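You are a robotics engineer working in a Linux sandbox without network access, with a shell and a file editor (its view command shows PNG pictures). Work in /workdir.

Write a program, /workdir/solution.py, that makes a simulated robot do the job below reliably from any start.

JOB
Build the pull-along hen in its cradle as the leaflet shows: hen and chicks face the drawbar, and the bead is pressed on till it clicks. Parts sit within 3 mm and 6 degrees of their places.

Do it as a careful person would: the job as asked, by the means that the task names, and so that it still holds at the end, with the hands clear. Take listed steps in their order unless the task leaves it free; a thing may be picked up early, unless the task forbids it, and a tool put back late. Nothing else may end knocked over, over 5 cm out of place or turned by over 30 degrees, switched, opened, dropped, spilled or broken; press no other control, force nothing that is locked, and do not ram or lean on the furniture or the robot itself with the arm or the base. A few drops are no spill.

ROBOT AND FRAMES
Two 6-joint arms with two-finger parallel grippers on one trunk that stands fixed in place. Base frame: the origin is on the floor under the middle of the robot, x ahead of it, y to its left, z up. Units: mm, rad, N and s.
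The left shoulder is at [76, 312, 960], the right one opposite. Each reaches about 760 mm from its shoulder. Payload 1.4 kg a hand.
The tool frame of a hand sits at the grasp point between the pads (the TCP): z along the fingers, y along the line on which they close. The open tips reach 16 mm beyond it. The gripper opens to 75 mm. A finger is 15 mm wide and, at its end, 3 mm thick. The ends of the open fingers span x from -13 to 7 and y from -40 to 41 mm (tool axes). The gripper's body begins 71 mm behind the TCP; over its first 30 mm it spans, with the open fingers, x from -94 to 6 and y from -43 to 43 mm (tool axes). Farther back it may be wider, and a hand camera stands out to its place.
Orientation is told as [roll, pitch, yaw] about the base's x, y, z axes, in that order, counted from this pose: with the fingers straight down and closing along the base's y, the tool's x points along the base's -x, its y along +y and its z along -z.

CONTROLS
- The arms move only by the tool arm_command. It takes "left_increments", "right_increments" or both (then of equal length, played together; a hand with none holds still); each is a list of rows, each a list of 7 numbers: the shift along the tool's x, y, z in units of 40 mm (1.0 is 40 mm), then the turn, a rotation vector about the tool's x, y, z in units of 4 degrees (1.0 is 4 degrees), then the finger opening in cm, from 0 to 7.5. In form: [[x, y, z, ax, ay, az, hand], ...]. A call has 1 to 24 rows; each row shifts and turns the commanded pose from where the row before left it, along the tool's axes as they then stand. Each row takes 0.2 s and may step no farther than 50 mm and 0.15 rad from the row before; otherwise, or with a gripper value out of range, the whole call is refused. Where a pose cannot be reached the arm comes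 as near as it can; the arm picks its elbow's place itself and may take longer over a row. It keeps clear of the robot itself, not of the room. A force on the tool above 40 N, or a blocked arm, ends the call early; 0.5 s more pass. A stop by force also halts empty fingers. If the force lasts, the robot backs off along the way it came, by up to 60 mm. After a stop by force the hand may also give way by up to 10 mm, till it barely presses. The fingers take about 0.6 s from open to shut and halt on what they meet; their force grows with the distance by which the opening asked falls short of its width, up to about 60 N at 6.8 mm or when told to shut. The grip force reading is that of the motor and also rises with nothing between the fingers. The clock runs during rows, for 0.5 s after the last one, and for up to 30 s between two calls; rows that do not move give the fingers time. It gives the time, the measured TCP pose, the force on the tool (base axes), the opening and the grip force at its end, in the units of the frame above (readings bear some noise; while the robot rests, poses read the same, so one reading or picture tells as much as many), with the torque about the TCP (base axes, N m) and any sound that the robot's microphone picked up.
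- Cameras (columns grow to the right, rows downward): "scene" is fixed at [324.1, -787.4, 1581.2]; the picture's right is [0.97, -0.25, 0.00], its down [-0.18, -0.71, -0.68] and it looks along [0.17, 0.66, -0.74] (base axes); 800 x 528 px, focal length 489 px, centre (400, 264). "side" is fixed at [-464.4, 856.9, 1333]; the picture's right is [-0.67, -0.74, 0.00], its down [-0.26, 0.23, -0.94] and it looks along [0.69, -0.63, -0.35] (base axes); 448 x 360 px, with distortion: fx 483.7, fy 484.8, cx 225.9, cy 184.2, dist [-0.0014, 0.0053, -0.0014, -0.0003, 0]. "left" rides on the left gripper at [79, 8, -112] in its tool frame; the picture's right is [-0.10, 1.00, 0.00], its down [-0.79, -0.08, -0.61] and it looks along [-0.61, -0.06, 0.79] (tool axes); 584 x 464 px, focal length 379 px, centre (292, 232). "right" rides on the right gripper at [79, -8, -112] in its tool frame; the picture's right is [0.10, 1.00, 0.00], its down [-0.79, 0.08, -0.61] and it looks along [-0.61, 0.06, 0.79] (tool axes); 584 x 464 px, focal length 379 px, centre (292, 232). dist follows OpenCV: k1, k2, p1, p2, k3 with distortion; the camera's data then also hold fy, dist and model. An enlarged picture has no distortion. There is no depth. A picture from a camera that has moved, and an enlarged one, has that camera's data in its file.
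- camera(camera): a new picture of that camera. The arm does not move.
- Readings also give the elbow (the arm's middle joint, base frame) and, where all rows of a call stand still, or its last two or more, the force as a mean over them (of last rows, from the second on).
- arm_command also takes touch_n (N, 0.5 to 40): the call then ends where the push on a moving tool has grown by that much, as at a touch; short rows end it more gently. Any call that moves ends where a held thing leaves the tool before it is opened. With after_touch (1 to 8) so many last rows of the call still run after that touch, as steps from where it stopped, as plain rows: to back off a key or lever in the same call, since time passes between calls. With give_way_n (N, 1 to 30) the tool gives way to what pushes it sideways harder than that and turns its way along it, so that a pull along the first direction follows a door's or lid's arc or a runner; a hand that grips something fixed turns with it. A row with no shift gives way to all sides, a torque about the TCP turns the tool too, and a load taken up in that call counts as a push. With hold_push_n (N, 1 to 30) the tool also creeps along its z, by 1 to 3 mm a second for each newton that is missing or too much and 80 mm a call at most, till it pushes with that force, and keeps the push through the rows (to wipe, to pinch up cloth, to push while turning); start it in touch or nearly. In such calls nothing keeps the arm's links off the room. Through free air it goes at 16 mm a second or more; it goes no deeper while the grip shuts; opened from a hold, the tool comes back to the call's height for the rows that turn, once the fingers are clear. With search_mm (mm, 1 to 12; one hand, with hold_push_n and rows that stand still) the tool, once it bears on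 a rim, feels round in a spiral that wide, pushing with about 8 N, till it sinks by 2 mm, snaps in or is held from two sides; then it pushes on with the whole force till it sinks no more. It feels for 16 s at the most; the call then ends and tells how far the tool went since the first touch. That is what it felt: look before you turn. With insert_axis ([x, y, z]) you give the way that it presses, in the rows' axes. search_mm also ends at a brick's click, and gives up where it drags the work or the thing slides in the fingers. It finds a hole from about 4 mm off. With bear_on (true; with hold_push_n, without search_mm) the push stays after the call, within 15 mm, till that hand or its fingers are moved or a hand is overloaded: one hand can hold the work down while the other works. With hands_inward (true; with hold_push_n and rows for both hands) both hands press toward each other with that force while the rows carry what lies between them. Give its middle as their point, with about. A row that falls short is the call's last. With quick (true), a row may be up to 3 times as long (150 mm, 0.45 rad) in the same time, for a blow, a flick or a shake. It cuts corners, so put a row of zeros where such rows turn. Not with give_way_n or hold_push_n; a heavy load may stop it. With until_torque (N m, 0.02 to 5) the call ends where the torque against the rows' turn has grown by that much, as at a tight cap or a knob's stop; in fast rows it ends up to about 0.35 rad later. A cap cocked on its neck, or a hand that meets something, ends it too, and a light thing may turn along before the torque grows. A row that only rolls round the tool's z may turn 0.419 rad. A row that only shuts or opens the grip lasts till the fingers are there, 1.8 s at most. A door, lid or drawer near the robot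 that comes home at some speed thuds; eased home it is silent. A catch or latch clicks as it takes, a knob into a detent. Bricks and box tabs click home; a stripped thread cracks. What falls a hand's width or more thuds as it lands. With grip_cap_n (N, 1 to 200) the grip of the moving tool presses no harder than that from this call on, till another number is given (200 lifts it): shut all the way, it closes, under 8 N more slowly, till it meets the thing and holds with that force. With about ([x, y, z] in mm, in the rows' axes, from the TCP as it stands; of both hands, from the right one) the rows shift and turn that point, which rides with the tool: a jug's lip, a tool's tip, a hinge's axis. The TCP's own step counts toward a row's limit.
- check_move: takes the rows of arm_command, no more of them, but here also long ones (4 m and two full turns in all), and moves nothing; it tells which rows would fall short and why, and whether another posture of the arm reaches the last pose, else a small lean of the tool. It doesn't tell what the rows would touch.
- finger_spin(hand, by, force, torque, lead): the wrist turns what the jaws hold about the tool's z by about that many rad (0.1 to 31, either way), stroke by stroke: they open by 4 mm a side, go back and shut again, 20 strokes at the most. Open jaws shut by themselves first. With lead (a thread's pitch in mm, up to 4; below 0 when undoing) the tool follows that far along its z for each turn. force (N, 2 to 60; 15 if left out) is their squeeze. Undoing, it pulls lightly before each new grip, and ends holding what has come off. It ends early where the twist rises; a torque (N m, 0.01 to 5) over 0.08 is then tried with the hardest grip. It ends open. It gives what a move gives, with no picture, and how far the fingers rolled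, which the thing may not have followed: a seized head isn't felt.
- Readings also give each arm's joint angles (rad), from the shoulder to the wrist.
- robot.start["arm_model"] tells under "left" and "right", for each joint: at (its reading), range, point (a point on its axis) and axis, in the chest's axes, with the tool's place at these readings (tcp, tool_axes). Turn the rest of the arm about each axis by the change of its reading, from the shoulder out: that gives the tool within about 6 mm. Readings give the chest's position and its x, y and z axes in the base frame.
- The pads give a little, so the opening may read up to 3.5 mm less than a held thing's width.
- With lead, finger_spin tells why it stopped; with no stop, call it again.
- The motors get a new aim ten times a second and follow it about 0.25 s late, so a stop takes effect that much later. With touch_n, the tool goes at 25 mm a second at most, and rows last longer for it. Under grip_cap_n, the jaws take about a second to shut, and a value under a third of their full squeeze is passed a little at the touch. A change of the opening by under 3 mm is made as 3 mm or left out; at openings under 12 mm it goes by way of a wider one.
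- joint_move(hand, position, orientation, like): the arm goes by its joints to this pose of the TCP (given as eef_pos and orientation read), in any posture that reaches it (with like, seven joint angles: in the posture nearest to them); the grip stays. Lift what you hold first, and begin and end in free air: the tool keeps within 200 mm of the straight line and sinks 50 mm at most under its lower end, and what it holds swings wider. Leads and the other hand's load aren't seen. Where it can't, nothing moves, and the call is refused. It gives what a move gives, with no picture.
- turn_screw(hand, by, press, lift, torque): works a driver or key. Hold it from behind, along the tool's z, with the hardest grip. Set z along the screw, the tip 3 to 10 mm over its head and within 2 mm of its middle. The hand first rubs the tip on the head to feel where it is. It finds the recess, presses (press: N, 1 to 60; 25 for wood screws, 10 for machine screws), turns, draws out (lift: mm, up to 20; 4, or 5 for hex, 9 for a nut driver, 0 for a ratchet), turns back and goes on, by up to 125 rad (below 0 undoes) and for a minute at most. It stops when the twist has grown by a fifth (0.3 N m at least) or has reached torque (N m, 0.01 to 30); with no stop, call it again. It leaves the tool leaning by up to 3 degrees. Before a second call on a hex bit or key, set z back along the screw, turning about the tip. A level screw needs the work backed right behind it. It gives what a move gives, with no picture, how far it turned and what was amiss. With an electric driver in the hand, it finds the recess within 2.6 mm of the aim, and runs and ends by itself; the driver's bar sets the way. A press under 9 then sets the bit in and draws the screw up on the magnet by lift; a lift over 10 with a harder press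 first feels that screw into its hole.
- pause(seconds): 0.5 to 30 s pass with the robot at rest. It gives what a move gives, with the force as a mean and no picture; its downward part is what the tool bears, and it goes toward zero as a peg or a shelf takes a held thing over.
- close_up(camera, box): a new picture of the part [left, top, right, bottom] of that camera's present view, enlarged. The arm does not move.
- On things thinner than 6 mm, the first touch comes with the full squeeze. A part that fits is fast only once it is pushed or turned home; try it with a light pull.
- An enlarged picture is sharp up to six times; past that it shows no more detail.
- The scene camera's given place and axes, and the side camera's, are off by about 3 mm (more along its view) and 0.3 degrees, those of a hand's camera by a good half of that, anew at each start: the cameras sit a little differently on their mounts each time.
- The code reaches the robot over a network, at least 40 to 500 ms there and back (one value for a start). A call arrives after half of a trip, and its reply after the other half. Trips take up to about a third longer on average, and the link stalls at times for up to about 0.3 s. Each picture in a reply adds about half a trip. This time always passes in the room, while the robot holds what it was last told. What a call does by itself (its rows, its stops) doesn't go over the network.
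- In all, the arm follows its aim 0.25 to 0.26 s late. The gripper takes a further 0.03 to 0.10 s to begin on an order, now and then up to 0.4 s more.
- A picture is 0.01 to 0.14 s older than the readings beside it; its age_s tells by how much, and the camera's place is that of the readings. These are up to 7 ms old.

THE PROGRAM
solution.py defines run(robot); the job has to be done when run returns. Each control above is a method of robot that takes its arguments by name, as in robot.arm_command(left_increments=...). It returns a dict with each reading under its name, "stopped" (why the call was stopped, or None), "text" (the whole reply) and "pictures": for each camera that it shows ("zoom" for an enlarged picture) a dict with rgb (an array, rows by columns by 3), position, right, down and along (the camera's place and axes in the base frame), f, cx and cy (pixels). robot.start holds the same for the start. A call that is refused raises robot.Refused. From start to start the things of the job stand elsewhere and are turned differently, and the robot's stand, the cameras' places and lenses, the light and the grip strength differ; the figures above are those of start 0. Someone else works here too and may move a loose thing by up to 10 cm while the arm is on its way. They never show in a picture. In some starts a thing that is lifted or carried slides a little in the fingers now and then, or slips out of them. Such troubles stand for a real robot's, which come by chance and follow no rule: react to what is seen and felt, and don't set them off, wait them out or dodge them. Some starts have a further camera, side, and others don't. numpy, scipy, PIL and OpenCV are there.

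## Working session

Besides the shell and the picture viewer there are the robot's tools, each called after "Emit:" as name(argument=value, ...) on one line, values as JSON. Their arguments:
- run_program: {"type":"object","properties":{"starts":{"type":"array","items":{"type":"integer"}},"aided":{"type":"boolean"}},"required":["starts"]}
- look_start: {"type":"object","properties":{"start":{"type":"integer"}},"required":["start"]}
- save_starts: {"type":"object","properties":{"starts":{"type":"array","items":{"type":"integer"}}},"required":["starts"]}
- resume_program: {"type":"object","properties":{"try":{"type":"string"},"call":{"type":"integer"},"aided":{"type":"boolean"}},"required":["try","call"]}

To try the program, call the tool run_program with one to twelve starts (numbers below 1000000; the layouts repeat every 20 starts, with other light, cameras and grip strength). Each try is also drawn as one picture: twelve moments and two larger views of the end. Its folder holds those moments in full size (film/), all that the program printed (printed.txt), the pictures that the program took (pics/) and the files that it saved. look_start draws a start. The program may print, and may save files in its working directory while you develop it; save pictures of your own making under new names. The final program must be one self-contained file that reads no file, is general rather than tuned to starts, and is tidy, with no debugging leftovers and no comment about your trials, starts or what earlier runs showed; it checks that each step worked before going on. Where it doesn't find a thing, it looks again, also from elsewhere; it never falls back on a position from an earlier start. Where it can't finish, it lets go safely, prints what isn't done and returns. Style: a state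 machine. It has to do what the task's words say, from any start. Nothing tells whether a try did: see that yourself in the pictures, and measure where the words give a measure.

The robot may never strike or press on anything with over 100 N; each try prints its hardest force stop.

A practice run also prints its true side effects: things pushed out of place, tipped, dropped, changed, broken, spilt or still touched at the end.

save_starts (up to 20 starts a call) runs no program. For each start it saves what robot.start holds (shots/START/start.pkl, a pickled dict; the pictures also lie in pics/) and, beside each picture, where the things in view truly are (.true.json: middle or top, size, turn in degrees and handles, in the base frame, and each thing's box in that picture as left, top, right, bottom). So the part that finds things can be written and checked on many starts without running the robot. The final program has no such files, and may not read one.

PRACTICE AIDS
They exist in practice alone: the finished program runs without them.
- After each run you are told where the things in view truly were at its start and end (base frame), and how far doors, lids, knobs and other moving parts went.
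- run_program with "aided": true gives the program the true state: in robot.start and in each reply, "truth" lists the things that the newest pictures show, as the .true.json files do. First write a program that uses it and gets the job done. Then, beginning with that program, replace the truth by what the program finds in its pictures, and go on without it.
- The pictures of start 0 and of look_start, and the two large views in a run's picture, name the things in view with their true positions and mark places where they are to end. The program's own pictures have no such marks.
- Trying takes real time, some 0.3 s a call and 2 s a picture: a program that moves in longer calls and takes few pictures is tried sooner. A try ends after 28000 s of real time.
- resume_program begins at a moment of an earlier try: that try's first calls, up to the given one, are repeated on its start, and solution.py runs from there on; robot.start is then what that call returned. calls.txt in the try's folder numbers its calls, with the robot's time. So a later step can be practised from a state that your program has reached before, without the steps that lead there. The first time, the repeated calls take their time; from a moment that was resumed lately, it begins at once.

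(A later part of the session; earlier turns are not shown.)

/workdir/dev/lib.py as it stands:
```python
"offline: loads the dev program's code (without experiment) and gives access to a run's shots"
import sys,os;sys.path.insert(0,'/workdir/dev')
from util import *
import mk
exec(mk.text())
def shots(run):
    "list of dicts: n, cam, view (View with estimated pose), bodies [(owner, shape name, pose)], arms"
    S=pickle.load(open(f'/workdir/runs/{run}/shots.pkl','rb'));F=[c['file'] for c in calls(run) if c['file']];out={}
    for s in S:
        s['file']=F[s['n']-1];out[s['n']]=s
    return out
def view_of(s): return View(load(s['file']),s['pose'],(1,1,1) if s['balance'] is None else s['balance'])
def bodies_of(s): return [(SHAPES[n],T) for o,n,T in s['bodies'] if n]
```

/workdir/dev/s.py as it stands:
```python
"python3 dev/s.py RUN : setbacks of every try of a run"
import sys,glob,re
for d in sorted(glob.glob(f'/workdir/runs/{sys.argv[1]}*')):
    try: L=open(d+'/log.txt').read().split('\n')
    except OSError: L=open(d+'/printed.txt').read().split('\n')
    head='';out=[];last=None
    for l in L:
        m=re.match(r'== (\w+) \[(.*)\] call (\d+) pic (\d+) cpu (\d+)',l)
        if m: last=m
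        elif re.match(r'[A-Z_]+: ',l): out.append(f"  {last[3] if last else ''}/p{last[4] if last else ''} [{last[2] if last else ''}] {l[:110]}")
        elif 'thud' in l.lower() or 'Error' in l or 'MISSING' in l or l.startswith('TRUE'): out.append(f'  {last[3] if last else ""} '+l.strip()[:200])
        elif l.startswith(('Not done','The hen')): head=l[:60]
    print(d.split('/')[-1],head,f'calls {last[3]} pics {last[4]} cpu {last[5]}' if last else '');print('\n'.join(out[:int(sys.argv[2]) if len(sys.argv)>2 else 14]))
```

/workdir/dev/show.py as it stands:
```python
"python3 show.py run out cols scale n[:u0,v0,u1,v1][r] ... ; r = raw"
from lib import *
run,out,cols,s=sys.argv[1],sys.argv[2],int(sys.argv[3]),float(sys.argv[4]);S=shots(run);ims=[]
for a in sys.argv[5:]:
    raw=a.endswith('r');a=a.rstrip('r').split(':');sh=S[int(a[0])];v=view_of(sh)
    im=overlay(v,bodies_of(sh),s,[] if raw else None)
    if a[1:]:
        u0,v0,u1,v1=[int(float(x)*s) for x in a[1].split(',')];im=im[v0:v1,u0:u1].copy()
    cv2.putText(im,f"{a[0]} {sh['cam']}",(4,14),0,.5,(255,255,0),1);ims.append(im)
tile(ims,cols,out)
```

```bash
cd /workdir; python3 dev/s.py 066 16 | cut -c1-170 | uniq; python3 - <<'E'
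import glob,cv2,numpy as np
for s in (152,155,158):
    F=sorted(glob.glob(f'/workdir/runs/066_start{s}/pics/*.png'))
    print(s,len(F),[(f.split('/')[-1][:-4],round(float(cv2.imread(f).mean()),1),int(np.percentile(cv2.imread(f),99.5))) for f in F[:12]])
E
```

```text
066_start148 The hen is built. calls 1128 pics 393 cpu 198

066_start149 The hen is built. calls 1093 pics 374 cpu 173

066_start150 The hen is built. calls 1058 pics 376 cpu 186
  821/p261 [teal feather] GRASP: the teal is not where it was
  830/p264 [teal feather] GRASP: the teal is not where it was
  841 TRUE STUDY teal held [ 591. -398.  809.] pic 270 -> [ 591. -398.  809.] up [-0.01 -0.01  1.  ] sure 0.71 rival 0.50 moved [-0.04 -0.47 -0.06 -0.66 -0.16  0.23] cpu 
066_start151 The hen is built. calls 1155 pics 402 cpu 184
  562/p172 [drawbar] REACH: the bar is not where it was
066_start152 Not done: rear right wheel, rear left wheel, front right whe calls 84 pics 58 cpu 22
  0 found ['cradle MISSING', 'tray1 MISSING', 'tray2 MISSING', ('bar', [599.1, 349.0, 740.0], np.float64(169.3)), ('bead', [585.2, -437.3, 740.0], np.float64(-57.6))]
  44/p38 [rear right wheel] SEARCH: the cradle is nowhere to be seen
  63/p48 [rear right wheel] SEARCH: the cradle is nowhere to be seen
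066_start153 The hen is built. calls 1150 pics 393 cpu 190

066_start154 Not done: bead, hen, right wing, left wing, blue feather, or calls 773 pics 213 cpu 99
  233/p87 [front right wheel] CHECK: the front right wheel does not sit well
  600/p186 [bead] CHECK: the bead does not sit well
  632/p193 [bead] RELEASE: the bead did not click
  660/p197 [bead] RELEASE: the bead did not click
  667/p198 [bead] GRASP: the bead has jammed in its place
  708/p205 [bead] RELEASE: the bead did not click
  715/p206 [bead] GRASP: the bead is not held as planned
  729/p208 [bead] GRASP: the bead has jammed in its place
  770/p213 [bead] RELEASE: the bead did not click
066_start155 Not done: rear right wheel, rear left wheel, front right whe calls 86 pics 61 cpu 22
  0 found ['cradle MISSING', 'tray1 MISSING', 'tray2 MISSING', 'bar MISSING', ('bead', [717.1, -369.1, 740.0], np.float64(21.2))]
  47/p41 [rear right wheel] SEARCH: the cradle is nowhere to be seen
  65/p51 [rear right wheel] SEARCH: the cradle is nowhere to be seen
066_start156 The hen is built. calls 1174 pics 402 cpu 205

066_start157 The hen is built. calls 1111 pics 381 cpu 185

066_start158 Not done: rear right wheel, rear left wheel, front right whe calls 61 pics 35 cpu 16
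  0 found ['cradle MISSING', 'tray1 MISSING', 'tray2 MISSING', 'bar MISSING', ('bead', [539.9, -62.0, 740.0], np.float64(-38.4))]
  19/p13 [rear right wheel] SEARCH: the cradle is nowhere to be seen
  39/p24 [rear right wheel] SEARCH: the cradle is nowhere to be seen
066_start159 Not done: drawbar calls 1255 pics 442 cpu 237
  584/p192 [hen] APPROACH: the right arm was stopped: stopped in row 4 (right hand): the held thing left the tool; the commande
  589 TRUE STUDY hen  [ 698. -340.  787.] pic 200 -> [ 720. -335.  764.] up [-0.98  0.01 -0.2 ] sure 1.27 rival 0.35 cpu 6
  616 TRUE STUDY hen held [ 715. -334.  783.] pic 207 -> [ 716. -334.  781.] up [-0.98  0.02 -0.22] sure 1.31 rival 0.36 moved [ 1.6  -1.37  1.02  0.31  0.09  0.11] cpu 6
  1252/p439 [drawbar] CHECK: the drawbar does not sit well
152 62 [('000_left', 2.1, 9), ('000_right', 4.9, 142), ('000_scene', 5.5, 132), ('000_side', 3.7, 52), ('001_zoom', 3.7, 20), ('002_zoom', 3.6, 19), ('003_zoom', 3.7, 20), ('004_zoom', 3.7, 20), ('007_left', 1.3, 5), ('008_zoom', 1.1, 5), ('009_zoom', 1.3, 8), ('010_zoom', 1.1, 5)]
155 65 [('000_left', 2.8, 14), ('000_right', 4.0, 25), ('000_scene', 7.8, 144), ('000_side', 10.5, 162), ('001_zoom', 3.7, 12), ('002_zoom', 3.2, 11), ('003_zoom', 3.7, 12), ('004_zoom', 3.9, 12), ('007_left', 3.3, 14), ('008_zoom', 3.1, 12), ('009_zoom', 3.0, 12), ('010_zoom', 2.4, 10)]
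158 39 [('000_left', 2.4, 11), ('000_right', 3.0, 27), ('000_scene', 6.1, 99), ('000_side', 6.7, 136), ('001_zoom', 3.9, 12), ('003_left', 1.8, 9), ('004_zoom', 1.7, 8), ('007_left', 1.6, 8), ('008_zoom', 1.6, 8), ('009_zoom', 1.6, 8), ('010_zoom', 1.3, 7), ('012_left', 1.7, 8)]
```

```bash
cd /workdir && dev/v 066_start154 545 668 | cut -c1-140 | grep -v "^= \(reach\|route\|choose\|line\|recover\)"; cd dev; rm -f /tmp/a.png; python3 show.py 066_start154 /tmp/a.png 4 0.58 181 182 183 184 185 186 187 188
```

```text
 -> drawbar left cost 1.0 put drawbar [0 0 0 0 0 0]
= approach 550 p169
 watch [-20.6 0.1 28.7 0.4 0.1 -0.1] hold [0 0 0 0.2 0.2 0] ch [0.4 0 0]
 watch [1.4 1.9 25.2 -0.1 -0.4 0.1] hold [0 0 0.3 -0.1 0.2 0] ch [0.2 -0.4 0]
= enter 558 p173
 advance F 0 -> [-0.2 -0.1 15.2 0 0 0] read [1. 0.7 1.9]
 watch [-0.3 -0.5 15.5 0 0 0] hold [0 0 0.2 0 0.3 0] ch [0.2 -0.2 0]
= push 563 p175
 advance F 1.5 -> [-0.3 0.1 8.3 0.2 0 0] read [-5.1 -0.3 0]
 advance F 1.5 -> [-0.2 0.5 2.2 0.3 0 -0.1] read [-0.6 -1.1 2.4]
 advance F 1.5 -> [-0.3 0.4 -0.5 0.2 0.2 0] read [-0.3 0.1 3.9]
 watch [-0.2 0.1 0.2 0.1 0.1 0] hold [-0.1 -0.1 0.3 -0.1 0.3 0] ch [0.3 -0.1 0]
= release 568 p177
= check 570 p177
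 judge drawbar left right GOOD [0 0.2 0.2 0 0 -0.1]
 -> bead left cost 2.1 grip w 22.2 dir [0 0.2 -0.9]
= grasp 576 p180
 in hand [0 0 0.3 0.1 0.1 0] gap 21.2 width 22.2
 -> bead left cost 1.2 put bead [0 0 0 0 0 -72.]
= approach 586 p182
 watch [-16.8 0.1 19.4 -1.4 0.6 -5.3] hold [-0.1 0 0.1 -0.2 0.3 0] ch [0.7 -0.2 0]
 watch [-0.7 0.4 16.6 0 0.3 0] hold [-0.1 -0.1 0.4 -0.3 0.6 0] ch [0.7 -0.2 0]
= enter 591 p184
 advance F 0 -> [-0.4 -0.2 4.9 0 0.1 0] read [-1.5 1.8 0.5]
 watch [0 0.3 5.5 0 0.3 0] hold [-0.1 0 0.5 -0.3 0.7 0] ch [0.3 -0.4 0]
= push 594 p185
 advance F 1.5 -> [0.5 0.1 2.6 0.3 -0.2 0] read [1.7 -1.9 5.5]
 advance F 1.5 -> [0.6 0 2.5 0.3 -0.2 0] read [-5. 4.3 4.]
 SAID heard: snap
 advance F 3 -> [0.5 -0.2 1.7 0.2 -0.2 0] read [3. -3.3 8.1]
 watch [0.3 0.5 2.3 -0.2 0.1 0] hold [-0.1 -0.1 0.6 -0.4 0.9 0] ch [0.1 -0.6 0]
= release 598 p186
= check 600 p186
 judge bead left right None [0 0.3 2.8 -0.2 0.6 -0.2]
 judge bead scene AMISS [-0.1 0.1 2.1 -0.2 0.5 -0.3]
 judge bead left AMISS [-2.5 -0.6 0.4 -0.1 -1.6 -1.4]
CHECK: the bead does not sit well
 -> bead left cost 2.2 grip w 22.2 dir [0.2 -0.2 -0.9]
= grasp 610 p190
 watch [0 0 0 0.5 -0.4 -1.9] hold [-0.1 0.1 -0.2 0.4 0.4 0] ch [-0.1 0.1 0]
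 advance F 1.5 -> [-1.0 0 -0.5 0.3 0 -0.6] read [-5.5 2.3 0.9]
 in hand [0 0 -0.1 0 -0.6 0] gap 21.2 width 22.2
= push 621 p193
 advance F 1.5 -> [-1.0 0.3 -0.8 0.3 0 -0.1] read [-4.1 0.8 0.3]
 advance F 3 -> [-0.6 0.3 -1.1 0.2 0.1 -0.2] read [0.4 -1.5 3.7]
 advance F 5 -> [-0.6 0.5 -1.1 0 -0.1 -0.1] read [4.4 -2.9 10.]
 advance F 8 -> [-0.2 0.3 -0.4 0 0 0] read [5.3 -1.7 11.4]
 advance F 12 -> [-0.7 0.9 -0.9 0.1 0 -0.1] read [2.7 -0.9 15.9]
 advance F 17 -> [-0.9 0.7 -1. 0.1 0.2 -0.1] read [1.1 -0.7 19.5]
 advance F 22 -> [-2.1 1.2 -2.3 0.3 0.5 0] read [1.9 -1.8 23.]
 advance F 22 -> [-2.1 1.2 -2.3 0.3 0.5 0] read [2.5 -0.5 23.1]
 advance F 27 -> [-2.2 0.9 -3.3 0.1 0.5 0] read [2.5 -1.6 25.6]
 advance F 32 -> [-2.6 1.6 -6.1 0.3 0.4 0] read [2.9 -3.6 27.4]
 advance F 32 -> [-2.2 1.5 -5.3 0.3 0.4 0] read [3.7 -2.4 26.7]
= release 632 p193
RELEASE: the bead did not click
 -> bead left cost 2.7 grip w 22.2 dir [0 -0.5 -0.8]
= grasp 639 p194
 watch [-0.3 -0.4 0.2 -0.2 0.3 0] hold [0 0 1.4 -0.4 0 0] ch [-0.5 0.1 0]
 advance F 1.5 -> [0.5 -0.1 1.0 0 0.1 0.1] read [6.3 -0.6 -0.1]
 in hand [-0.5 0 1.3 0 -0.4 0] gap 21.2 width 22.2
= push 649 p197
 advance F 1.5 -> [0.6 -0.6 0.5 -0.2 0 0.3] read [6. -0.4 1.6]
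 advance F 3 -> [0.7 -0.2 0.2 0.1 0 0] read [3.6 -0.8 3.2]
 advance F 5 -> [0.6 -0.6 -0.2 0 0 -0.1] read [1.9 -0.8 5.6]
 advance F 8 -> [0.6 -1.1 0 -0.2 0 0.2] read [3.3 -1.2 8.1]
 advance F 12 -> [0.5 -0.8 0 -0.2 -0.1 0.2] read [5. -2. 14.1]
 advance F 17 -> [0.8 -0.8 0.3 -0.1 0 0] read [-1.7 -0.3 16.4]
 advance F 22 -> [0 -0.2 -0.8 0.1 0.4 0] read [-0.9 -2.1 21.9]
 advance F 22 -> [0 -0.2 -0.9 0.1 0.4 0] read [-1. -1.4 21.6]
 advance F 27 -> [0 0 -1.5 0.2 0.1 -0.1] read [3.8 -3.4 27.6]
 advance F 32 -> [-0.1 1.9 -5.1 1.3 0 -0.1] read [1.6 -4.4 27.9]
 advance F 32 -> [-0.4 1.5 -5.0 1.4 0 -0.1] read [4. -4.3 29.3]
= release 660 p197
RELEASE: the bead did not click
 -> bead left cost 2.9 grip w 22.2 dir [0.4 0 -0.9]
= grasp 667 p198
GRASP: the bead has jammed in its place
```

View /tmp/a.png

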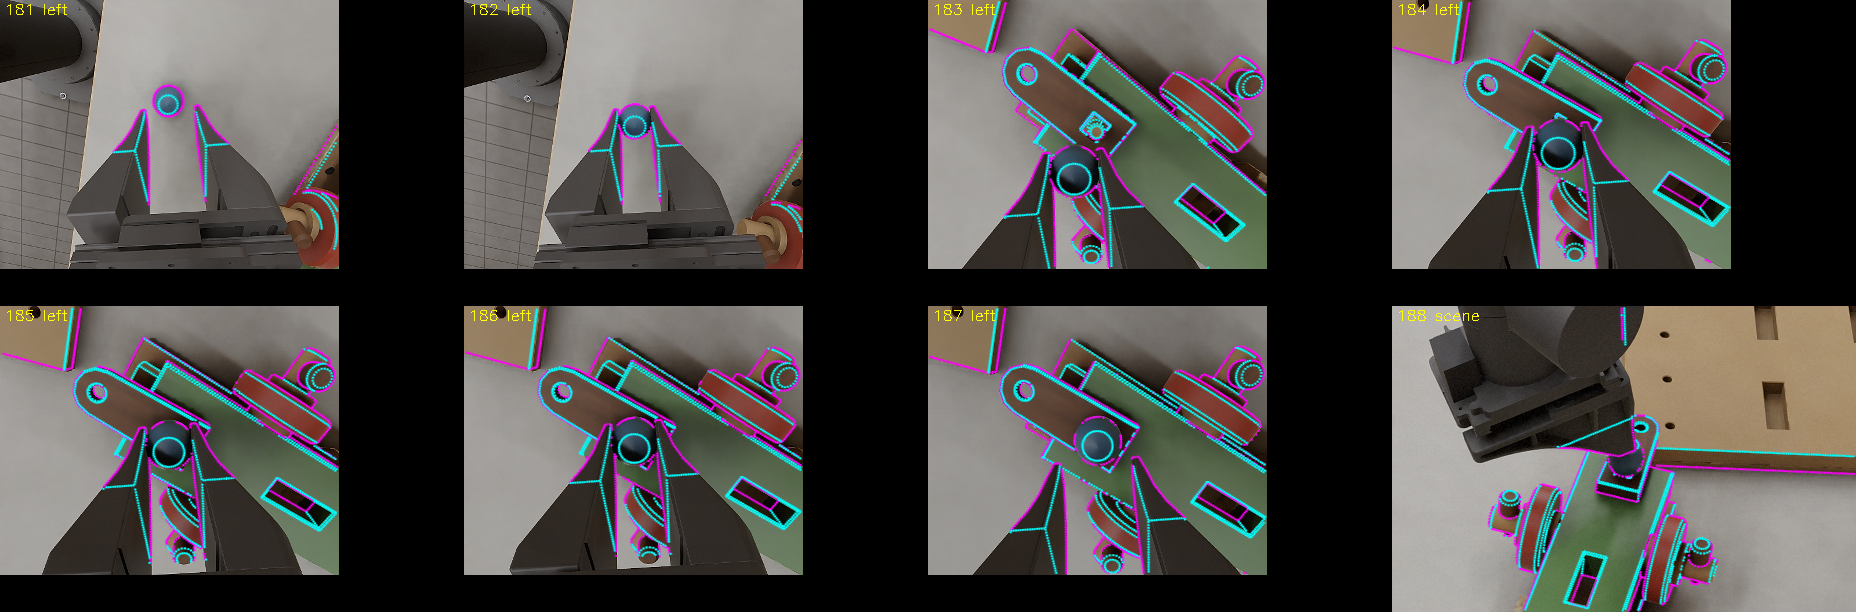

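```bash
cd /workdir; wc -l src/*.py; cat src/m_job.py
```

```text
   115 src/a_math.py
    76 src/b_kin.py
   135 src/c_shape.py
   152 src/d_parts.py
   350 src/e_vision.py
    64 src/f_belief.py
   190 src/g_arm.py
   215 src/h_cell.py
   120 src/i_find.py
   193 src/i_hunt.py
   303 src/i_plan.py
   393 src/j_route.py
   339 src/k_travel.py
   122 src/l_search.py
   700 src/m_job.py
  3467 total


# ---------------------------------------------------------------- fitting a part

GRIP_FORCE, PAD_GIVE = 45.0, 1.7
ENTRY, HOME, GENTLE = 4.6, 1.6, 3.0
ON_GRIP = np.array([1.3, 0.7, 1.3])
IN_HAND, SEATED = spread([0.6, 0.3, 0.6], [0.6, 1.5, 0.6]), spread(0.4, 1.0)
ASIDES = 0.9 * np.array([(0, 0), (0, 0), (1, 0), (-1, 0), (0, 1), (0, -1)])
FORCES = (1.5, 3, 5, 8, 12, 17, 22, 27, 32)
SIDEWAYS_FORCE = 12.0


class Fitting:
    """The part in a hand on its way into a seat. Its progress is told in mm short of home."""

    def __init__(self, cell, part, move):
        self.cell, self.part, self.arm, self.seat = cell, part, move.arm, move.seat
        likeness = nearest_likeness(part.kind, move.pose)
        part.put(self.arm, part.local @ inv(likeness), IN_HAND)
        final, out = move.pose @ inv(likeness), self.seat.local_out
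        self.stop, self.lean = final[:3, 3] @ out, final[:3, :3]
        self.hover = self.seat.depth + HOVER
        self.front = out * (part.shape.points @ out).min()
        self.planned_hold, self.force = part.local, 0.0
        self.tries, self.guesses, self.lead = 0, 0, np.zeros(2)
        self.across = np.eye(3)[self.seat.local_out == 0]
        self.observed, self.seen = False, None
        self.backed, self.rest = not self.seat.hold, cell.chassis.local
        self.arm.heard = ""

    def aim(self, short):
        """The tool's pose with the part so far short of home."""
        aside = (ASIDES[self.guesses] + self.lead) @ self.across
        return self.seat.pose @ frame(short * self.seat.local_out + aside, self.lean) @ inv(self.part.local)

    @property
    def tip(self):
        """The end of the part that goes in first, in the tool's frame."""
        return place(self.part.local, self.front)

    @property
    def mouth(self):
        return place(self.seat.pose, self.front + self.seat.depth * self.seat.local_out)

    @property
    def short(self):
        return self.seat.misfit(self.part.pose)[0]

    @property
    def slid(self):
        mm, degrees = apart(inv(self.planned_hold), inv(self.part.local))
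        return mm > 3 or degrees > 7

    @property
    def arrived(self):
        if self.part.kind == "bead":
            return "snap" in self.arm.heard or "click" in self.arm.heard
        if self.stop:
            return self.short < self.stop + 1.5 * (not self.groping)
        return self.short < (0.7 if self.seat is self.seat.whole else 1.5)

    @property
    def groping(self):
        """Whether it is a wing that the hen hides, so that only its sliding freely shows that it is on the pegs."""
        return self.part.kind == "wing" and self.stop > 0 and not self.seen

    def watch(self):
        """Looks at the part and its seat; also with the fixed cameras after a miss, or while a hand's cannot."""
        names, blind = [self.arm.side, self.arm.other.side], not self.cell.cameras[self.arm.side].covers(self.mouth)
        if self.tries or blind or not self.observed or self.arm.other.pressing:
            names += onlookers(self.cell, self.mouth, [self.part])
        self.part.loosen(IN_HAND / 2)
        if blind:
            self.cell.look(names[:1], [self.part])
        marks = [thing for thing in self.cell.riding_on(self.seat.host)
                 if thing.kind in FEATHERS and self.part.kind in FEATHERS]
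        self.seen = self.cell.look(names, [*stack(self.seat.host), *marks, self.part], self.mouth)[-1]
        if self.seen is False and not self.arrived:
            raise Missing(self.part)

    def settle(self, short, within):
        """Brings the part so far short of home, and within so many mm of its line."""
        self.arm.settle(self.aim(short), within + 2 * np.abs(self.seat.local_out), self.tip, self.seat.pose[:3, :3])

    def advance(self, step, force):
        """Pushes the part on, and tells how far it went."""
        before, self.force = self.short, force
        self.arm.press(self.aim(max(before - step, self.stop - 0.8)), -force * self.seat.out, self.tip, pace=2.5)
        self.seat.host.jostle()
        return before - self.short

    def note_miss(self):
        """Aims against the way the part went astray or, if the pictures show none, a little to one side."""
        astray = self.across @ place(inv(self.seat.pose), self.part.pose[:3, 3]) - ASIDES[self.guesses]
        self.tries += 1
        if np.linalg.norm(astray) > 1:
            self.lead = np.clip(self.lead - 0.4 * astray, -1, 1)
        else:
            self.guesses += 1

    def ease(self):
        """Lets a chassis that has been tipped sink back, so that it does not fling the part off when that is let go."""
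        chassis = self.cell.chassis
        for _ in range(3):
            if apart(self.rest, chassis.local)[1] > 1:
                self.arm.go(chassis.parent.pose @ self.rest @ inv(chassis.pose) @ self.arm.pose, pace=2.5, pressing=True)
                chassis.loosen(chassis.wander)
                self.cell.look([*self.cell.arms], stack(self.seat.host), self.mouth)


# ---------------------------------------------------------------- the job

MOST_SETBACKS, MOST_HANDLINGS = 8, 9
ROOMY, TIGHT = (0.4,), (0.4, -1.0, -2.5)


class State(Enum):
    SURVEY = auto()
    CHOOSE = auto()
    REACH = auto()
    GRASP = auto()
    EXAMINE = auto()
    DRAG = auto()
    SLIDE = auto()
    ROUTE = auto()
    APPROACH = auto()
    LINE_UP = auto()
    ENTER = auto()
    PUSH = auto()
    RELEASE = auto()
    CHECK = auto()
    TAMP = auto()
    SQUEEZE = auto()
    INSPECT = auto()
    RECOVER = auto()
    SEARCH = auto()
    PUT_DOWN = auto()
    FINISH = auto()
    DONE = auto()


class Verdict(Enum):
    GOOD = auto()
    AMISS = auto()
    GONE = auto()


PRESSED_BY = {"pin": State.TAMP, "wing": State.SQUEEZE}
LOCKED_BY = {"wheel": "pin", "bar": "bead"}


class Job:
    """The state machine: each state is a method of the same name, which gives the next state."""

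    def __init__(self, robot):
        self.cell = Cell(robot)
        self.seats = unpack(self.cell)
        self.setbacks, self.handlings, self.inspections = Counter(), Counter(), 0
        self.doubted, self.dragged = set(), set()
        self.seat = self.part = self.move = self.fitting = self.attempt = None
        self.suspect = self.vouched = None

    def run(self, state=State.SURVEY):
        while state is not State.DONE:
            try:
                state = getattr(self, state.name.lower())()
            except (Setback, self.cell.robot.Refused, ArithmeticError, LookupError, ValueError) as trouble:
                print(f"{state.name}: {trouble}")
                self.setbacks[self.seat] += 1
                self.suspect = getattr(trouble, "thing", self.suspect)
                if self.attempt:
                    self.attempt[0].mishaps += [self.attempt[1]] * (4 if isinstance(trouble, Impasse) else 1)
                state = State.RECOVER if self.setbacks[self.seat] < MOST_SETBACKS + 4 else State.DONE
        left = [seat.name for seat in self.seats if not seat.done]
        print("Not done: " + ", ".join(left) if left else "The hen is built.")

    @property
    def held(self):
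        return next((thing for thing in self.cell.things if thing.holder), None)

    def survey(self):
        """Finds the things, and learns the errors of both arms from them."""
        cell, scene = self.cell, self.cell.cameras["scene"]
        roots = [thing for thing in cell.things if thing.parent is None]
        for shot in itertools.chain([(scene, scene.view(cell.robot.start["pictures"]["scene"]))], overviews(cell)):
            if shot[0].parent:
                take_bearings(cell, shot)
            for thing in roots:
                if not thing.found and (thing.kind in FIXTURES or shot[0].parent):
                    find(cell, shot, thing)
        return State.CHOOSE

    def best_move(self, parts, clearances=TIGHT):
        """The part that is easiest to bring to the seat, and what to do with it first."""
        relays = [seat.perch for seat in self.seats
                  if seat.kind == self.seat.kind and seat.kind in PERCHES and not (seat.part or seat.perch.part)]
        for least in clearances:
            best, chosen = Move(), None
            for part in parts:
                move = Routes(self.cell, part, least).first_move(self.seat, relays, best.cost)
                if move.cost < best.cost:
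                    best, chosen = move, part
            if chosen:
                return chosen, best
        return None, None

    def choose(self):
        """Takes up the leaflet's next seat."""
        seat = next((seat for seat in self.seats if not seat.done), None)
        if seat is not self.seat:
            for arm in self.cell.arms.values():
                arm.mishaps.clear()
        self.seat, self.fitting, self.attempt = seat, None, None
        if self.setbacks[seat] >= MOST_SETBACKS:
            return State.FINISH
        if seat is None:
            return State.INSPECT
        self.suspect = next((thing for thing in self.cell.things if not thing.found), None)
        if self.suspect:
            return State.SEARCH
        if seat in self.doubted:
            self.doubted.remove(seat)
            self.part = seat.part
            return State.CHECK
        if seat.part and (seat.kind == "pin" or seat.kind == "wing" and self.setbacks[seat] % 4 < 3):
            self.part = seat.part
            return PRESSED_BY[seat.kind]
        spare = [thing for thing in self.cell.things
                 if thing.kind == seat.kind and not (thing.seat and thing.seat in self.seats)]
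        begun = [thing for thing in spare if not thing.seat or thing.seat.whole in self.seats]
        parts = [seat.part] if seat.part else begun or spare
        tray, fallen = parts[0].parent, parts[0].fallen and not parts[0].seat
        self.cell.depth = max(LEAFLET_FRONT, fallen * (place(parts[0].pose, parts[0].shape.points)[:, 0].max() + 12))
        self.part, self.move = self.best_move(parts, ROOMY if fallen and self.setbacks[seat] % 2 == 0 else TIGHT)
        if self.part is None and fallen:
            self.part = parts[0]
            return State.SLIDE
        if self.part is None and tray and tray.kind in TRAY_LAYOUT and tray not in self.dragged:
            self.part, self.move = dragging_move(self.cell, parts[0])
        if self.part is None:
            raise Setback(f"there is no way to bring the {seat.name}")
        return State.REACH

    def count_handling(self):
        self.handlings[self.seat] += 1
        self.setbacks[self.seat] += self.handlings[self.seat] > MOST_HANDLINGS

    def grasp_pose(self, back=0.0):
        return self.part.pose @ self.move.grip @ frame(-back * Z)

    def sight(self):
        """Looks at the part that is about to be taken. One that a search has just vouched for may show badly."""
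        arm, nodes = self.move.arm, stack(self.part)
        seen = self.cell.look([arm.side] + [arm.other.side] * bool(self.part.holder), nodes)
        if seen[-1] is False and nodes[seen.index(False)] is not self.vouched:
            raise Missing(nodes[seen.index(False)])

    def reach(self):
        """Brings the open hand before the part, wherever that is."""
        cell, part, arm = self.cell, self.part, self.move.arm
        if part.holder:
            travel(cell, part.holder, self.move.meeting)
        self.attempt = arm, self.grasp_pose()
        set_opening(cell, arm, self.move.width + TAKING_PLAY)
        travel(cell, arm, self.grasp_pose(BACK_OFF), short=45)
        expected = part.pose
        self.sight()
        if apart(expected, part.pose)[0] > 12 and not part.holder:
            return State.CHOOSE
        travel(cell, arm, self.grasp_pose(BACK_OFF))
        side = part.seat and -part.seat.hold
        if side and not hold_down(cell, arm.other, side, [self.grasp_pose(), arm.pose]):
            raise Impasse("there is no room to hold the chassis down")
        return State.GRASP

    def grasp(self):
        """Closes on the part, frees it from its place or the other hand, and sees how it is held."""
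        cell, part, arm = self.cell, self.part, self.move.arm
        giver, part.handled = part.holder, True
        self.count_handling()
        for _ in range(3):
            arm.settle(self.grasp_pose(BACK_OFF - 8), (3, 2, 4))
            self.sight()
            if apart(arm.pose, self.grasp_pose(BACK_OFF - 8))[0] < 7:
                break
        arm.escape = -BACK_OFF * self.grasp_pose()[:3, 2]
        arm.go(self.grasp_pose(12), pace=6)
        arm.go(self.grasp_pose(3), pace=5)
        arm.settle(self.grasp_pose(), ON_GRIP)
        arm.shut(GRIP_FORCE)
        self.vouched = None
        if self.misheld:
            raise Setback(f"the {part.kind} is not held as planned")
        if self.move.drag is not None:
            return State.DRAG
        arm.escape = None if giver else way_out(part.seat, part.pose)
        seat, pose, taken = part.seat, part.pose, arm.pose
        part.jostle()
        part.unseat()
        part.put(arm, inv(self.move.grip), spread(1, 3))
        if seat is self.seat and not seat.hold and seat.entered(pose) and self.setbacks[seat] % 3:
            likeness = nearest_likeness(part.kind, inv(seat.pose) @ pose)
            self.fitting = Fitting(cell, part, Move(arm=arm, seat=seat, pose=likeness))
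            self.fitting.watch()
            self.fitting.advance(0.0, FORCES[0])
            return State.PUSH
        if giver:
            giver.escape = -BACK_OFF * giver.pose[:3, 2]
            giver.spread_to(giver.gap + PAD_GIVE + LEAVING_PLAY)
        arm.get_clear()
        arm.other.get_clear()
        shots = [cell.snap(holder.side) for holder in (arm, giver) if holder]
        if seat and arm.gap > 3 and self.jammed(seat, shots[0]):
            arm.go(taken, pace=4, pressing=True)
            arm.escape = -BACK_OFF * taken[:3, 2]
            seat.receive(part, SHIFTED)
            raise Setback(f"the {part.kind} has jammed in its place")
        if seat:
            cell.measure(shots, seat.host)
        if cell.measure(shots, part) is False:
            raise Missing(part)
        return State.EXAMINE if part.fallen and not (giver or seat) else State.ROUTE

    def examine(self):
        """Sees afresh how the part lies in the hand."""
        part = self.held
        arm, finding = part.holder, study(self.cell, part, [part.pose])
        if finding and finding.sureness > LIKELY:
            part.put(arm, inv(arm.pose) @ finding.pose, spread(1.5, 3))
            self.cell.look([arm.side, arm.other.side], [part], finding.pivot[:3, 3], part.shape.radius + 30)
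        return State.ROUTE

    @property
< truncated lines 352-406 >
...f.move = self.best_move([self.held])
        if self.part is None or self.setbacks[self.seat] >= MOST_SETBACKS:
            self.setbacks[self.seat] += 1
            return State.PUT_DOWN
        return State.APPROACH if self.move.grip is None else State.REACH

    def approach(self):
        """Brings the part before its seat, with the other hand's camera watching."""
        cell, arm = self.cell, self.move.arm
        fitting = self.fitting = Fitting(cell, self.part, self.move)
        self.attempt = arm, fitting.aim(fitting.stop)
        travel(cell, arm, fitting.aim(fitting.hover), short=20)
        own = unit(cell.cameras[arm.side].pose[:3, 3] - fitting.mouth)
        fitting.observed = post_observer(cell, arm.other, fitting.mouth, [self.part, fitting.seat.host],
                                         [own, fitting.seat.out + 0.5 * own],
                                         work=[fitting.aim(fitting.hover), fitting.aim(fitting.stop)])
        fitting.watch()
        if fitting.slid:
            return State.ROUTE
        travel(cell, arm, fitting.aim(fitting.hover))
        return State.LINE_UP

    def line_up(self):
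        """Corrects the hand until the pictures agree that the part is before the seat."""
        fitting = self.fitting
        arm, seat = fitting.arm, fitting.seat
        for _ in range(3):
            aim = fitting.aim(fitting.hover)
            fitting.settle(fitting.hover, 1.5)
            fitting.watch()
            if fitting.slid:
                return State.ROUTE
            if strides(aim, fitting.aim(fitting.hover)) < 2.5:
                break
        if not fitting.backed and hold_down(self.cell, arm.other, seat.hold, [arm.pose, fitting.aim(fitting.stop)]):
            fitting.backed = True
            fitting.watch()
        return State.ENTER

    def enter(self):
        """Puts the part in by the first few mm, or draws it back to try a little to one side.

        A seat that leans away at the first touch is followed once.
        """
        fitting = self.fitting
        arm, seat = fitting.arm, fitting.seat
        arm.escape, start = (ENTRY + HOVER) * seat.out, seat.depth + 2.5
        arm.go(fitting.aim(start), pace=4)
        for _ in range(2):
            fitting.settle(start, 0.65)
            mouth = fitting.mouth
            fitting.advance(fitting.short - seat.depth + ENTRY, 2.0 * abs(seat.hold))
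            fitting.watch()
            if seat.entered(self.part.pose):
                return State.PUSH
            if (mouth - fitting.mouth) @ seat.out < 2 or fitting.slid:
                break
            start = fitting.short
        fitting.note_miss()
        arm.get_clear()
        self.part.loosen(SLID / 4)
        if fitting.tries == 3:
            self.cell.recalibrate()
        if fitting.tries == len(ASIDES):
            raise Setback(f"the {seat.kind} does not go in")
        return State.LINE_UP

    def push(self):
        """Pushes no harder than it takes to bring the part home."""
        fitting = self.fitting
        most = GENTLE if not fitting.backed else FORCES[-1] if fitting.seat.local_out[2] else SIDEWAYS_FORCE
        for force in (force for force in FORCES if force <= most):
            while not fitting.arrived and fitting.advance(4.0, force) > 1.2:
                pass
            if fitting.arrived:
                fitting.watch()
                if fitting.arrived or fitting.slid:
                    break
            if fitting.groping and self.setbacks[self.seat] < MOST_SETBACKS / 2:
                fitting.arm.get_clear()
                raise Setback("the wing does not slide onto its pegs")
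        return State.RELEASE

    def release(self):
        fitting, part = self.fitting, self.part
        arm, seat, short = fitting.arm, fitting.seat, max(fitting.short, 0)
        if fitting.force > GENTLE:
            arm.press(arm.pose, -GENTLE / 2 * seat.out, fitting.tip)
        fitting.ease()
        arm.spread_to(arm.gap + PAD_GIVE + LEAVING_PLAY)
        arm.escape, arm.pressing = -BACK_OFF * arm.pose[:3, 2], False
        seat.receive(part, SEATED, short)
        part.loosen(spread(0.5 + 0.5 * short * np.abs(seat.local_out), 1.5 + 2.5 * np.abs(seat.local_out)))
        arm.get_clear()
        seat.host.jostle()
        if part.kind == "bead" and not fitting.arrived:
            raise Setback("the bead did not click")
        return State.CHECK

    def judge(self, seat, names):
        """Looks how the part in a seat sits; None if the pictures do not tell."""
        seen = self.cell.look(names, stack(seat.part), seat.middle, max(WINDOW, seat.part.shape.radius + 15))[-1]
        if not seen:
            return None if seen is None else Verdict.GONE
        short, aside, degrees = seat.misfit(seat.part.pose)
        loose = 1 if seat is seat.whole else 3
        excess, doubt = short - loose * HOME, doubt_between(seat.part, seat.host, seat.pose)
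        depth_doubt, turn_doubt = (np.sqrt(seat.local_out @ doubt[k:k + 3, k:k + 3] @ seat.local_out) for k in (0, 3))
        if depth_doubt > max(0.6, abs(excess) / 1.5) or seat.kind in FEATHERS and turn_doubt > 1.5 * DEGREE:
            return None
        return Verdict.GOOD if excess < 0 and aside < 2.2 * loose and degrees < 4.5 * loose else Verdict.AMISS

    def views_of(self, seat):
        """Cameras that may show the part in a seat, the handiest first."""
        cell = self.cell
        yield [*cell.arms]
        yield onlookers(cell, seat.middle, [seat.part])
        for arm in cell.arms.values():
            arm.get_clear()
        for arm in sorted(cell.arms.values(), key=lambda arm: np.linalg.norm(arm.chain.foot - seat.middle)):
            if post_observer(cell, arm, seat.middle, [seat.part], [seat.out]):
                yield [arm.side]

    def check(self):
        """Sees how the part sits now that it has been let go; a bad finding takes a second opinion."""
        seat, fitting, self.fitting = self.part.seat, self.fitting, None
        if fitting and seat is self.seat and seat.kind in PRESSED_BY and seat.misfit(self.part.pose)[0] > HOME:
            return PRESSED_BY[seat.kind]
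        verdicts = []
        for names in self.views_of(seat):
            verdicts += filter(None, [self.judge(seat, names)])
            if Verdict.GOOD in verdicts or verdicts.count(Verdict.AMISS) > 1:
                break
        for arm in self.cell.arms.values():
            arm.get_clear()
        if Verdict.GOOD in verdicts or not verdicts:
            seat.done = seat is seat.whole
            return State.CHOOSE
        if self.locked(seat):
            self.setbacks[seat] = MOST_SETBACKS
        elif Verdict.AMISS not in verdicts:
            raise Missing(self.part)
        raise Setback(f"the {seat.name} does not sit well")

    def locked(self, seat):
        """Whether later parts keep this one from being taken up again."""
        later = [other for other in self.seats[self.seats.index(seat.whole) + 1:] if other.part]
        return any(other.host is seat.part or LOCKED_BY.get(seat.kind) == other.kind
                   and np.linalg.norm(other.middle - seat.middle) < 40 for other in later)

    def tamp(self):
        """Presses a pin home with shut fingertips."""
        cell, pin, seat = self.cell, self.part, self.seat

        def head():
            return place(pin.pose, PIN_LENGTH * Z)

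        plans = []
        for arm in (arm for arm in cell.arms.values() if arm.escape is None):
            other = arm.other
            pose, cost = bearing_pose(cell, arm, [head()], [other.pose if other.pressing else other.pose_at(PARKED)])
            if pose is not None and (other.pressing or holding_pose(cell, other, seat.hold, [pose]) is not None):
                plans.append((cost, arm, pose))
        if not plans:
            raise Setback("there is no room to press the pin home")
        _, arm, pose = min(plans, key=lambda plan: plan[0])
        self.attempt = arm, pose
        come_to_bear(cell, arm, pose)
        if not arm.other.pressing and not hold_down(cell, arm.other, seat.hold, [pose]):
            raise Impasse("there is no room to hold the chassis down")
        cell.look([arm.side], stack(seat.host))
        pin.loosen(SEATED)
        cell.look([arm.side], [pin], head(), 25)
        tip, axes = fingertip(pose), pose[:3, :3]
        for slack in np.linspace(1.8, 3.0, 6):
            pose = frame(head() - axes @ tip, axes)
            arm.settle(shifted(pose, 2.5 * Z), (0.8, 0.8, 1.5), tip, np.eye(3))
            arm.press(pose, -GENTLE * Z, tip)
            cell.look([arm.side], [pin], head(), 25)
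            if np.linalg.norm((place(arm.pose, tip) - head())[:2]) < slack:
                break
        short = max(seat.misfit(pin.pose)[0], 0)
        sunk = bear_down(arm, frame(head() - axes @ tip, axes), short)
        seat.receive(pin, SEATED, max(short - sunk, 0))
        pin.loosen(spread([0, 0, 3], 0))
        arm.get_clear()
        seat.host.jostle()
        return State.CHECK

    def squeeze(self):
        """Presses the wings home between the fingers, across the hen."""
        cell, seat = self.cell, self.seat
        hen = seat.host
        wings = [other for other in self.seats if other.kind == "wing" and other.part]
        flanks = np.array([flank(hen, wings, side) for side in (1, -1)])
        (high, low), now = flanks.T[0] * [1, -1], flanks.T[1] * [1, -1]
        middle = (high + low + now.sum()) / 4
        grips = squeezing_grips(middle, high - low)
        obstacles = cell.obstacles([wing.part for wing in wings] + [hen])
        opening = 2 * np.abs(now - middle).max() + TAKING_PLAY
        stops = {arm: Stop(arm, grips, hen.pose[None], 0, 0 * Z, opening - high + low, obstacles, 0.4)
                 for arm in cell.arms.values()}
        plans = [(*best_grip(grips, [stop])[:2], arm) for arm, stop in stops.items()]
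        cost, grip, arm = min(plans, key=lambda plan: plan[0])
        if np.isinf(cost):
            raise Setback("there is no way to press the wings on")
        for each in cell.arms.values():
            each.get_clear()
        self.part, self.move = hen, Move(cost, arm, grips.frames[grip])
        self.attempt = arm, self.grasp_pose()
        set_opening(cell, arm, opening)
        travel(cell, arm, self.grasp_pose(BACK_OFF + 10))
        self.sight()
        arm.escape = -(BACK_OFF + 10) * arm.pose[:3, 2]
        arm.go(self.grasp_pose(5), pace=6)
        arm.settle(self.grasp_pose(), ON_GRIP)
        arm.shut(GRIP_FORCE)
        arm.spread_to(arm.gap + PAD_GIVE + TAKING_PLAY)
        for wing in wings:
            wing.receive(wing.part, SEATED)
            wing.part.loosen(spread([2, 0, 0], 0))
        arm.get_clear()
        hen.jostle()
        self.part = seat.part
        return State.CHECK

    def inspect(self):
        """Looks over the finished toy; whatever is amiss is taken up again."""
        self.inspections += 1
        if self.inspections > 2:
            return State.FINISH
        cell = self.cell
        for side, y in (("left", 90), ("right", -90)):
            post_observer(cell, cell.arms[side], place(cell.chassis.pose, (0, y, 40)), [cell.chassis], [Z], (280, 400))
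        for seat in self.seats:
            seat.part.loosen(SEATED / 2 + spread(0, 2.0 * np.abs(seat.local_out)))
            nearest = "left" if seat.middle[1] > cell.chassis.pose[1, 3] else "right"
            verdict = (self.judge(seat, [nearest]) or self.judge(seat, [cell.arms[nearest].other.side])
                       or self.judge(seat, onlookers(cell, seat.middle, [seat.part])))
            if verdict in (Verdict.AMISS, Verdict.GONE):
                seat.done = False
                self.doubted.add(seat)
        return State.CHOOSE if self.doubted else State.FINISH

    def recover(self):
        """Gets both hands clear after a setback, and finds out what they still hold."""
        cell, part, fitting = self.cell, self.held, self.fitting
        if part:
            part.holder.shut(GRIP_FORCE)
        if part and part.holder.gap < 3:
            self.suspect = part
            part.put(None, part.pose, STILL)
            part.found, part = False, None
        if part and fitting and fitting.arm.escape is not None and fitting.short < fitting.seat.depth - 3:
            self.suspect = None
            return State.RELEASE
        for arm in sorted(cell.arms.values(), key=lambda arm: arm.pressing):
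            if arm.opening == 0 and arm.gap > 3 and not (part and part.holder is arm):
                arm.spread_to(arm.gap + PAD_GIVE + TAKING_PLAY)
            arm.get_clear()
        self.fitting = None
        if self.setbacks[self.seat] >= MOST_SETBACKS:
            return State.PUT_DOWN if part else State.FINISH
        if part and self.suspect is part and self.setbacks[self.seat] % 3 == 0:
            return State.PUT_DOWN
        if part:
            suspect, self.suspect = self.suspect, None
            return State.EXAMINE if suspect is part else State.ROUTE
        return State.SEARCH if self.suspect else State.CHOOSE

    def search(self):
        """Finds a lost thing. A part may turn out to be in the seat that it came from, or was bound for."""
        cell, thing, self.suspect = self.cell, self.suspect, None
        thing = thing.parent if thing is cell.chassis else thing
        seat, before = thing.seat, thing.pose
        near = np.minimum(place(before, thing.shape.middle), [np.inf, np.inf, CHASSIS_TOP])
        if seat:
            seat.done = False
        thing.unseat()
        thing.found, thing.fallen = False, thing.handled
        if not search_for(cell, thing, near if before[0, 3] > TRUNK_FRONT else None, seat):
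            self.setbacks[self.seat] += 3
            raise Setback(f"the {thing.kind} is nowhere to be seen")
        for seat in (seat for seat in (thing.origin, self.seat) if seat and seat.kind == thing.kind):
            short, aside, degrees = seat.misfit(thing.pose)
            if short < seat.depth and aside < 4 and degrees < 12 and not (thing.seat or seat.part):
                seat.receive(thing, SHIFTED, short)
                self.doubted |= {seat} & {self.seat}
        self.vouched = thing if apart(before, thing.pose)[0] < 3 else None
        return State.CHOOSE

    def put_down(self):
        """Lays the held part on the table, to take it anew or to leave it there."""
        part = self.held
        arm = part.holder
        pose = laying_pose(self.cell, part)
        travel(self.cell, arm, shifted(pose, 25 * Z))
        arm.go(pose, pace=5)
        arm.spread_to(arm.gap + PAD_GIVE + TAKING_PLAY)
        part.put(None, part.pose, STILL)
        part.origin, self.suspect, arm.escape = None, part, 50 * Z
        arm.get_clear()
        return State.SEARCH if self.setbacks[self.seat] < MOST_SETBACKS else State.FINISH

    def finish(self):
        for arm in self.cell.arms.values():
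            park(self.cell, arm)
        return State.DONE


def run(robot):
    Job(robot).run()
```

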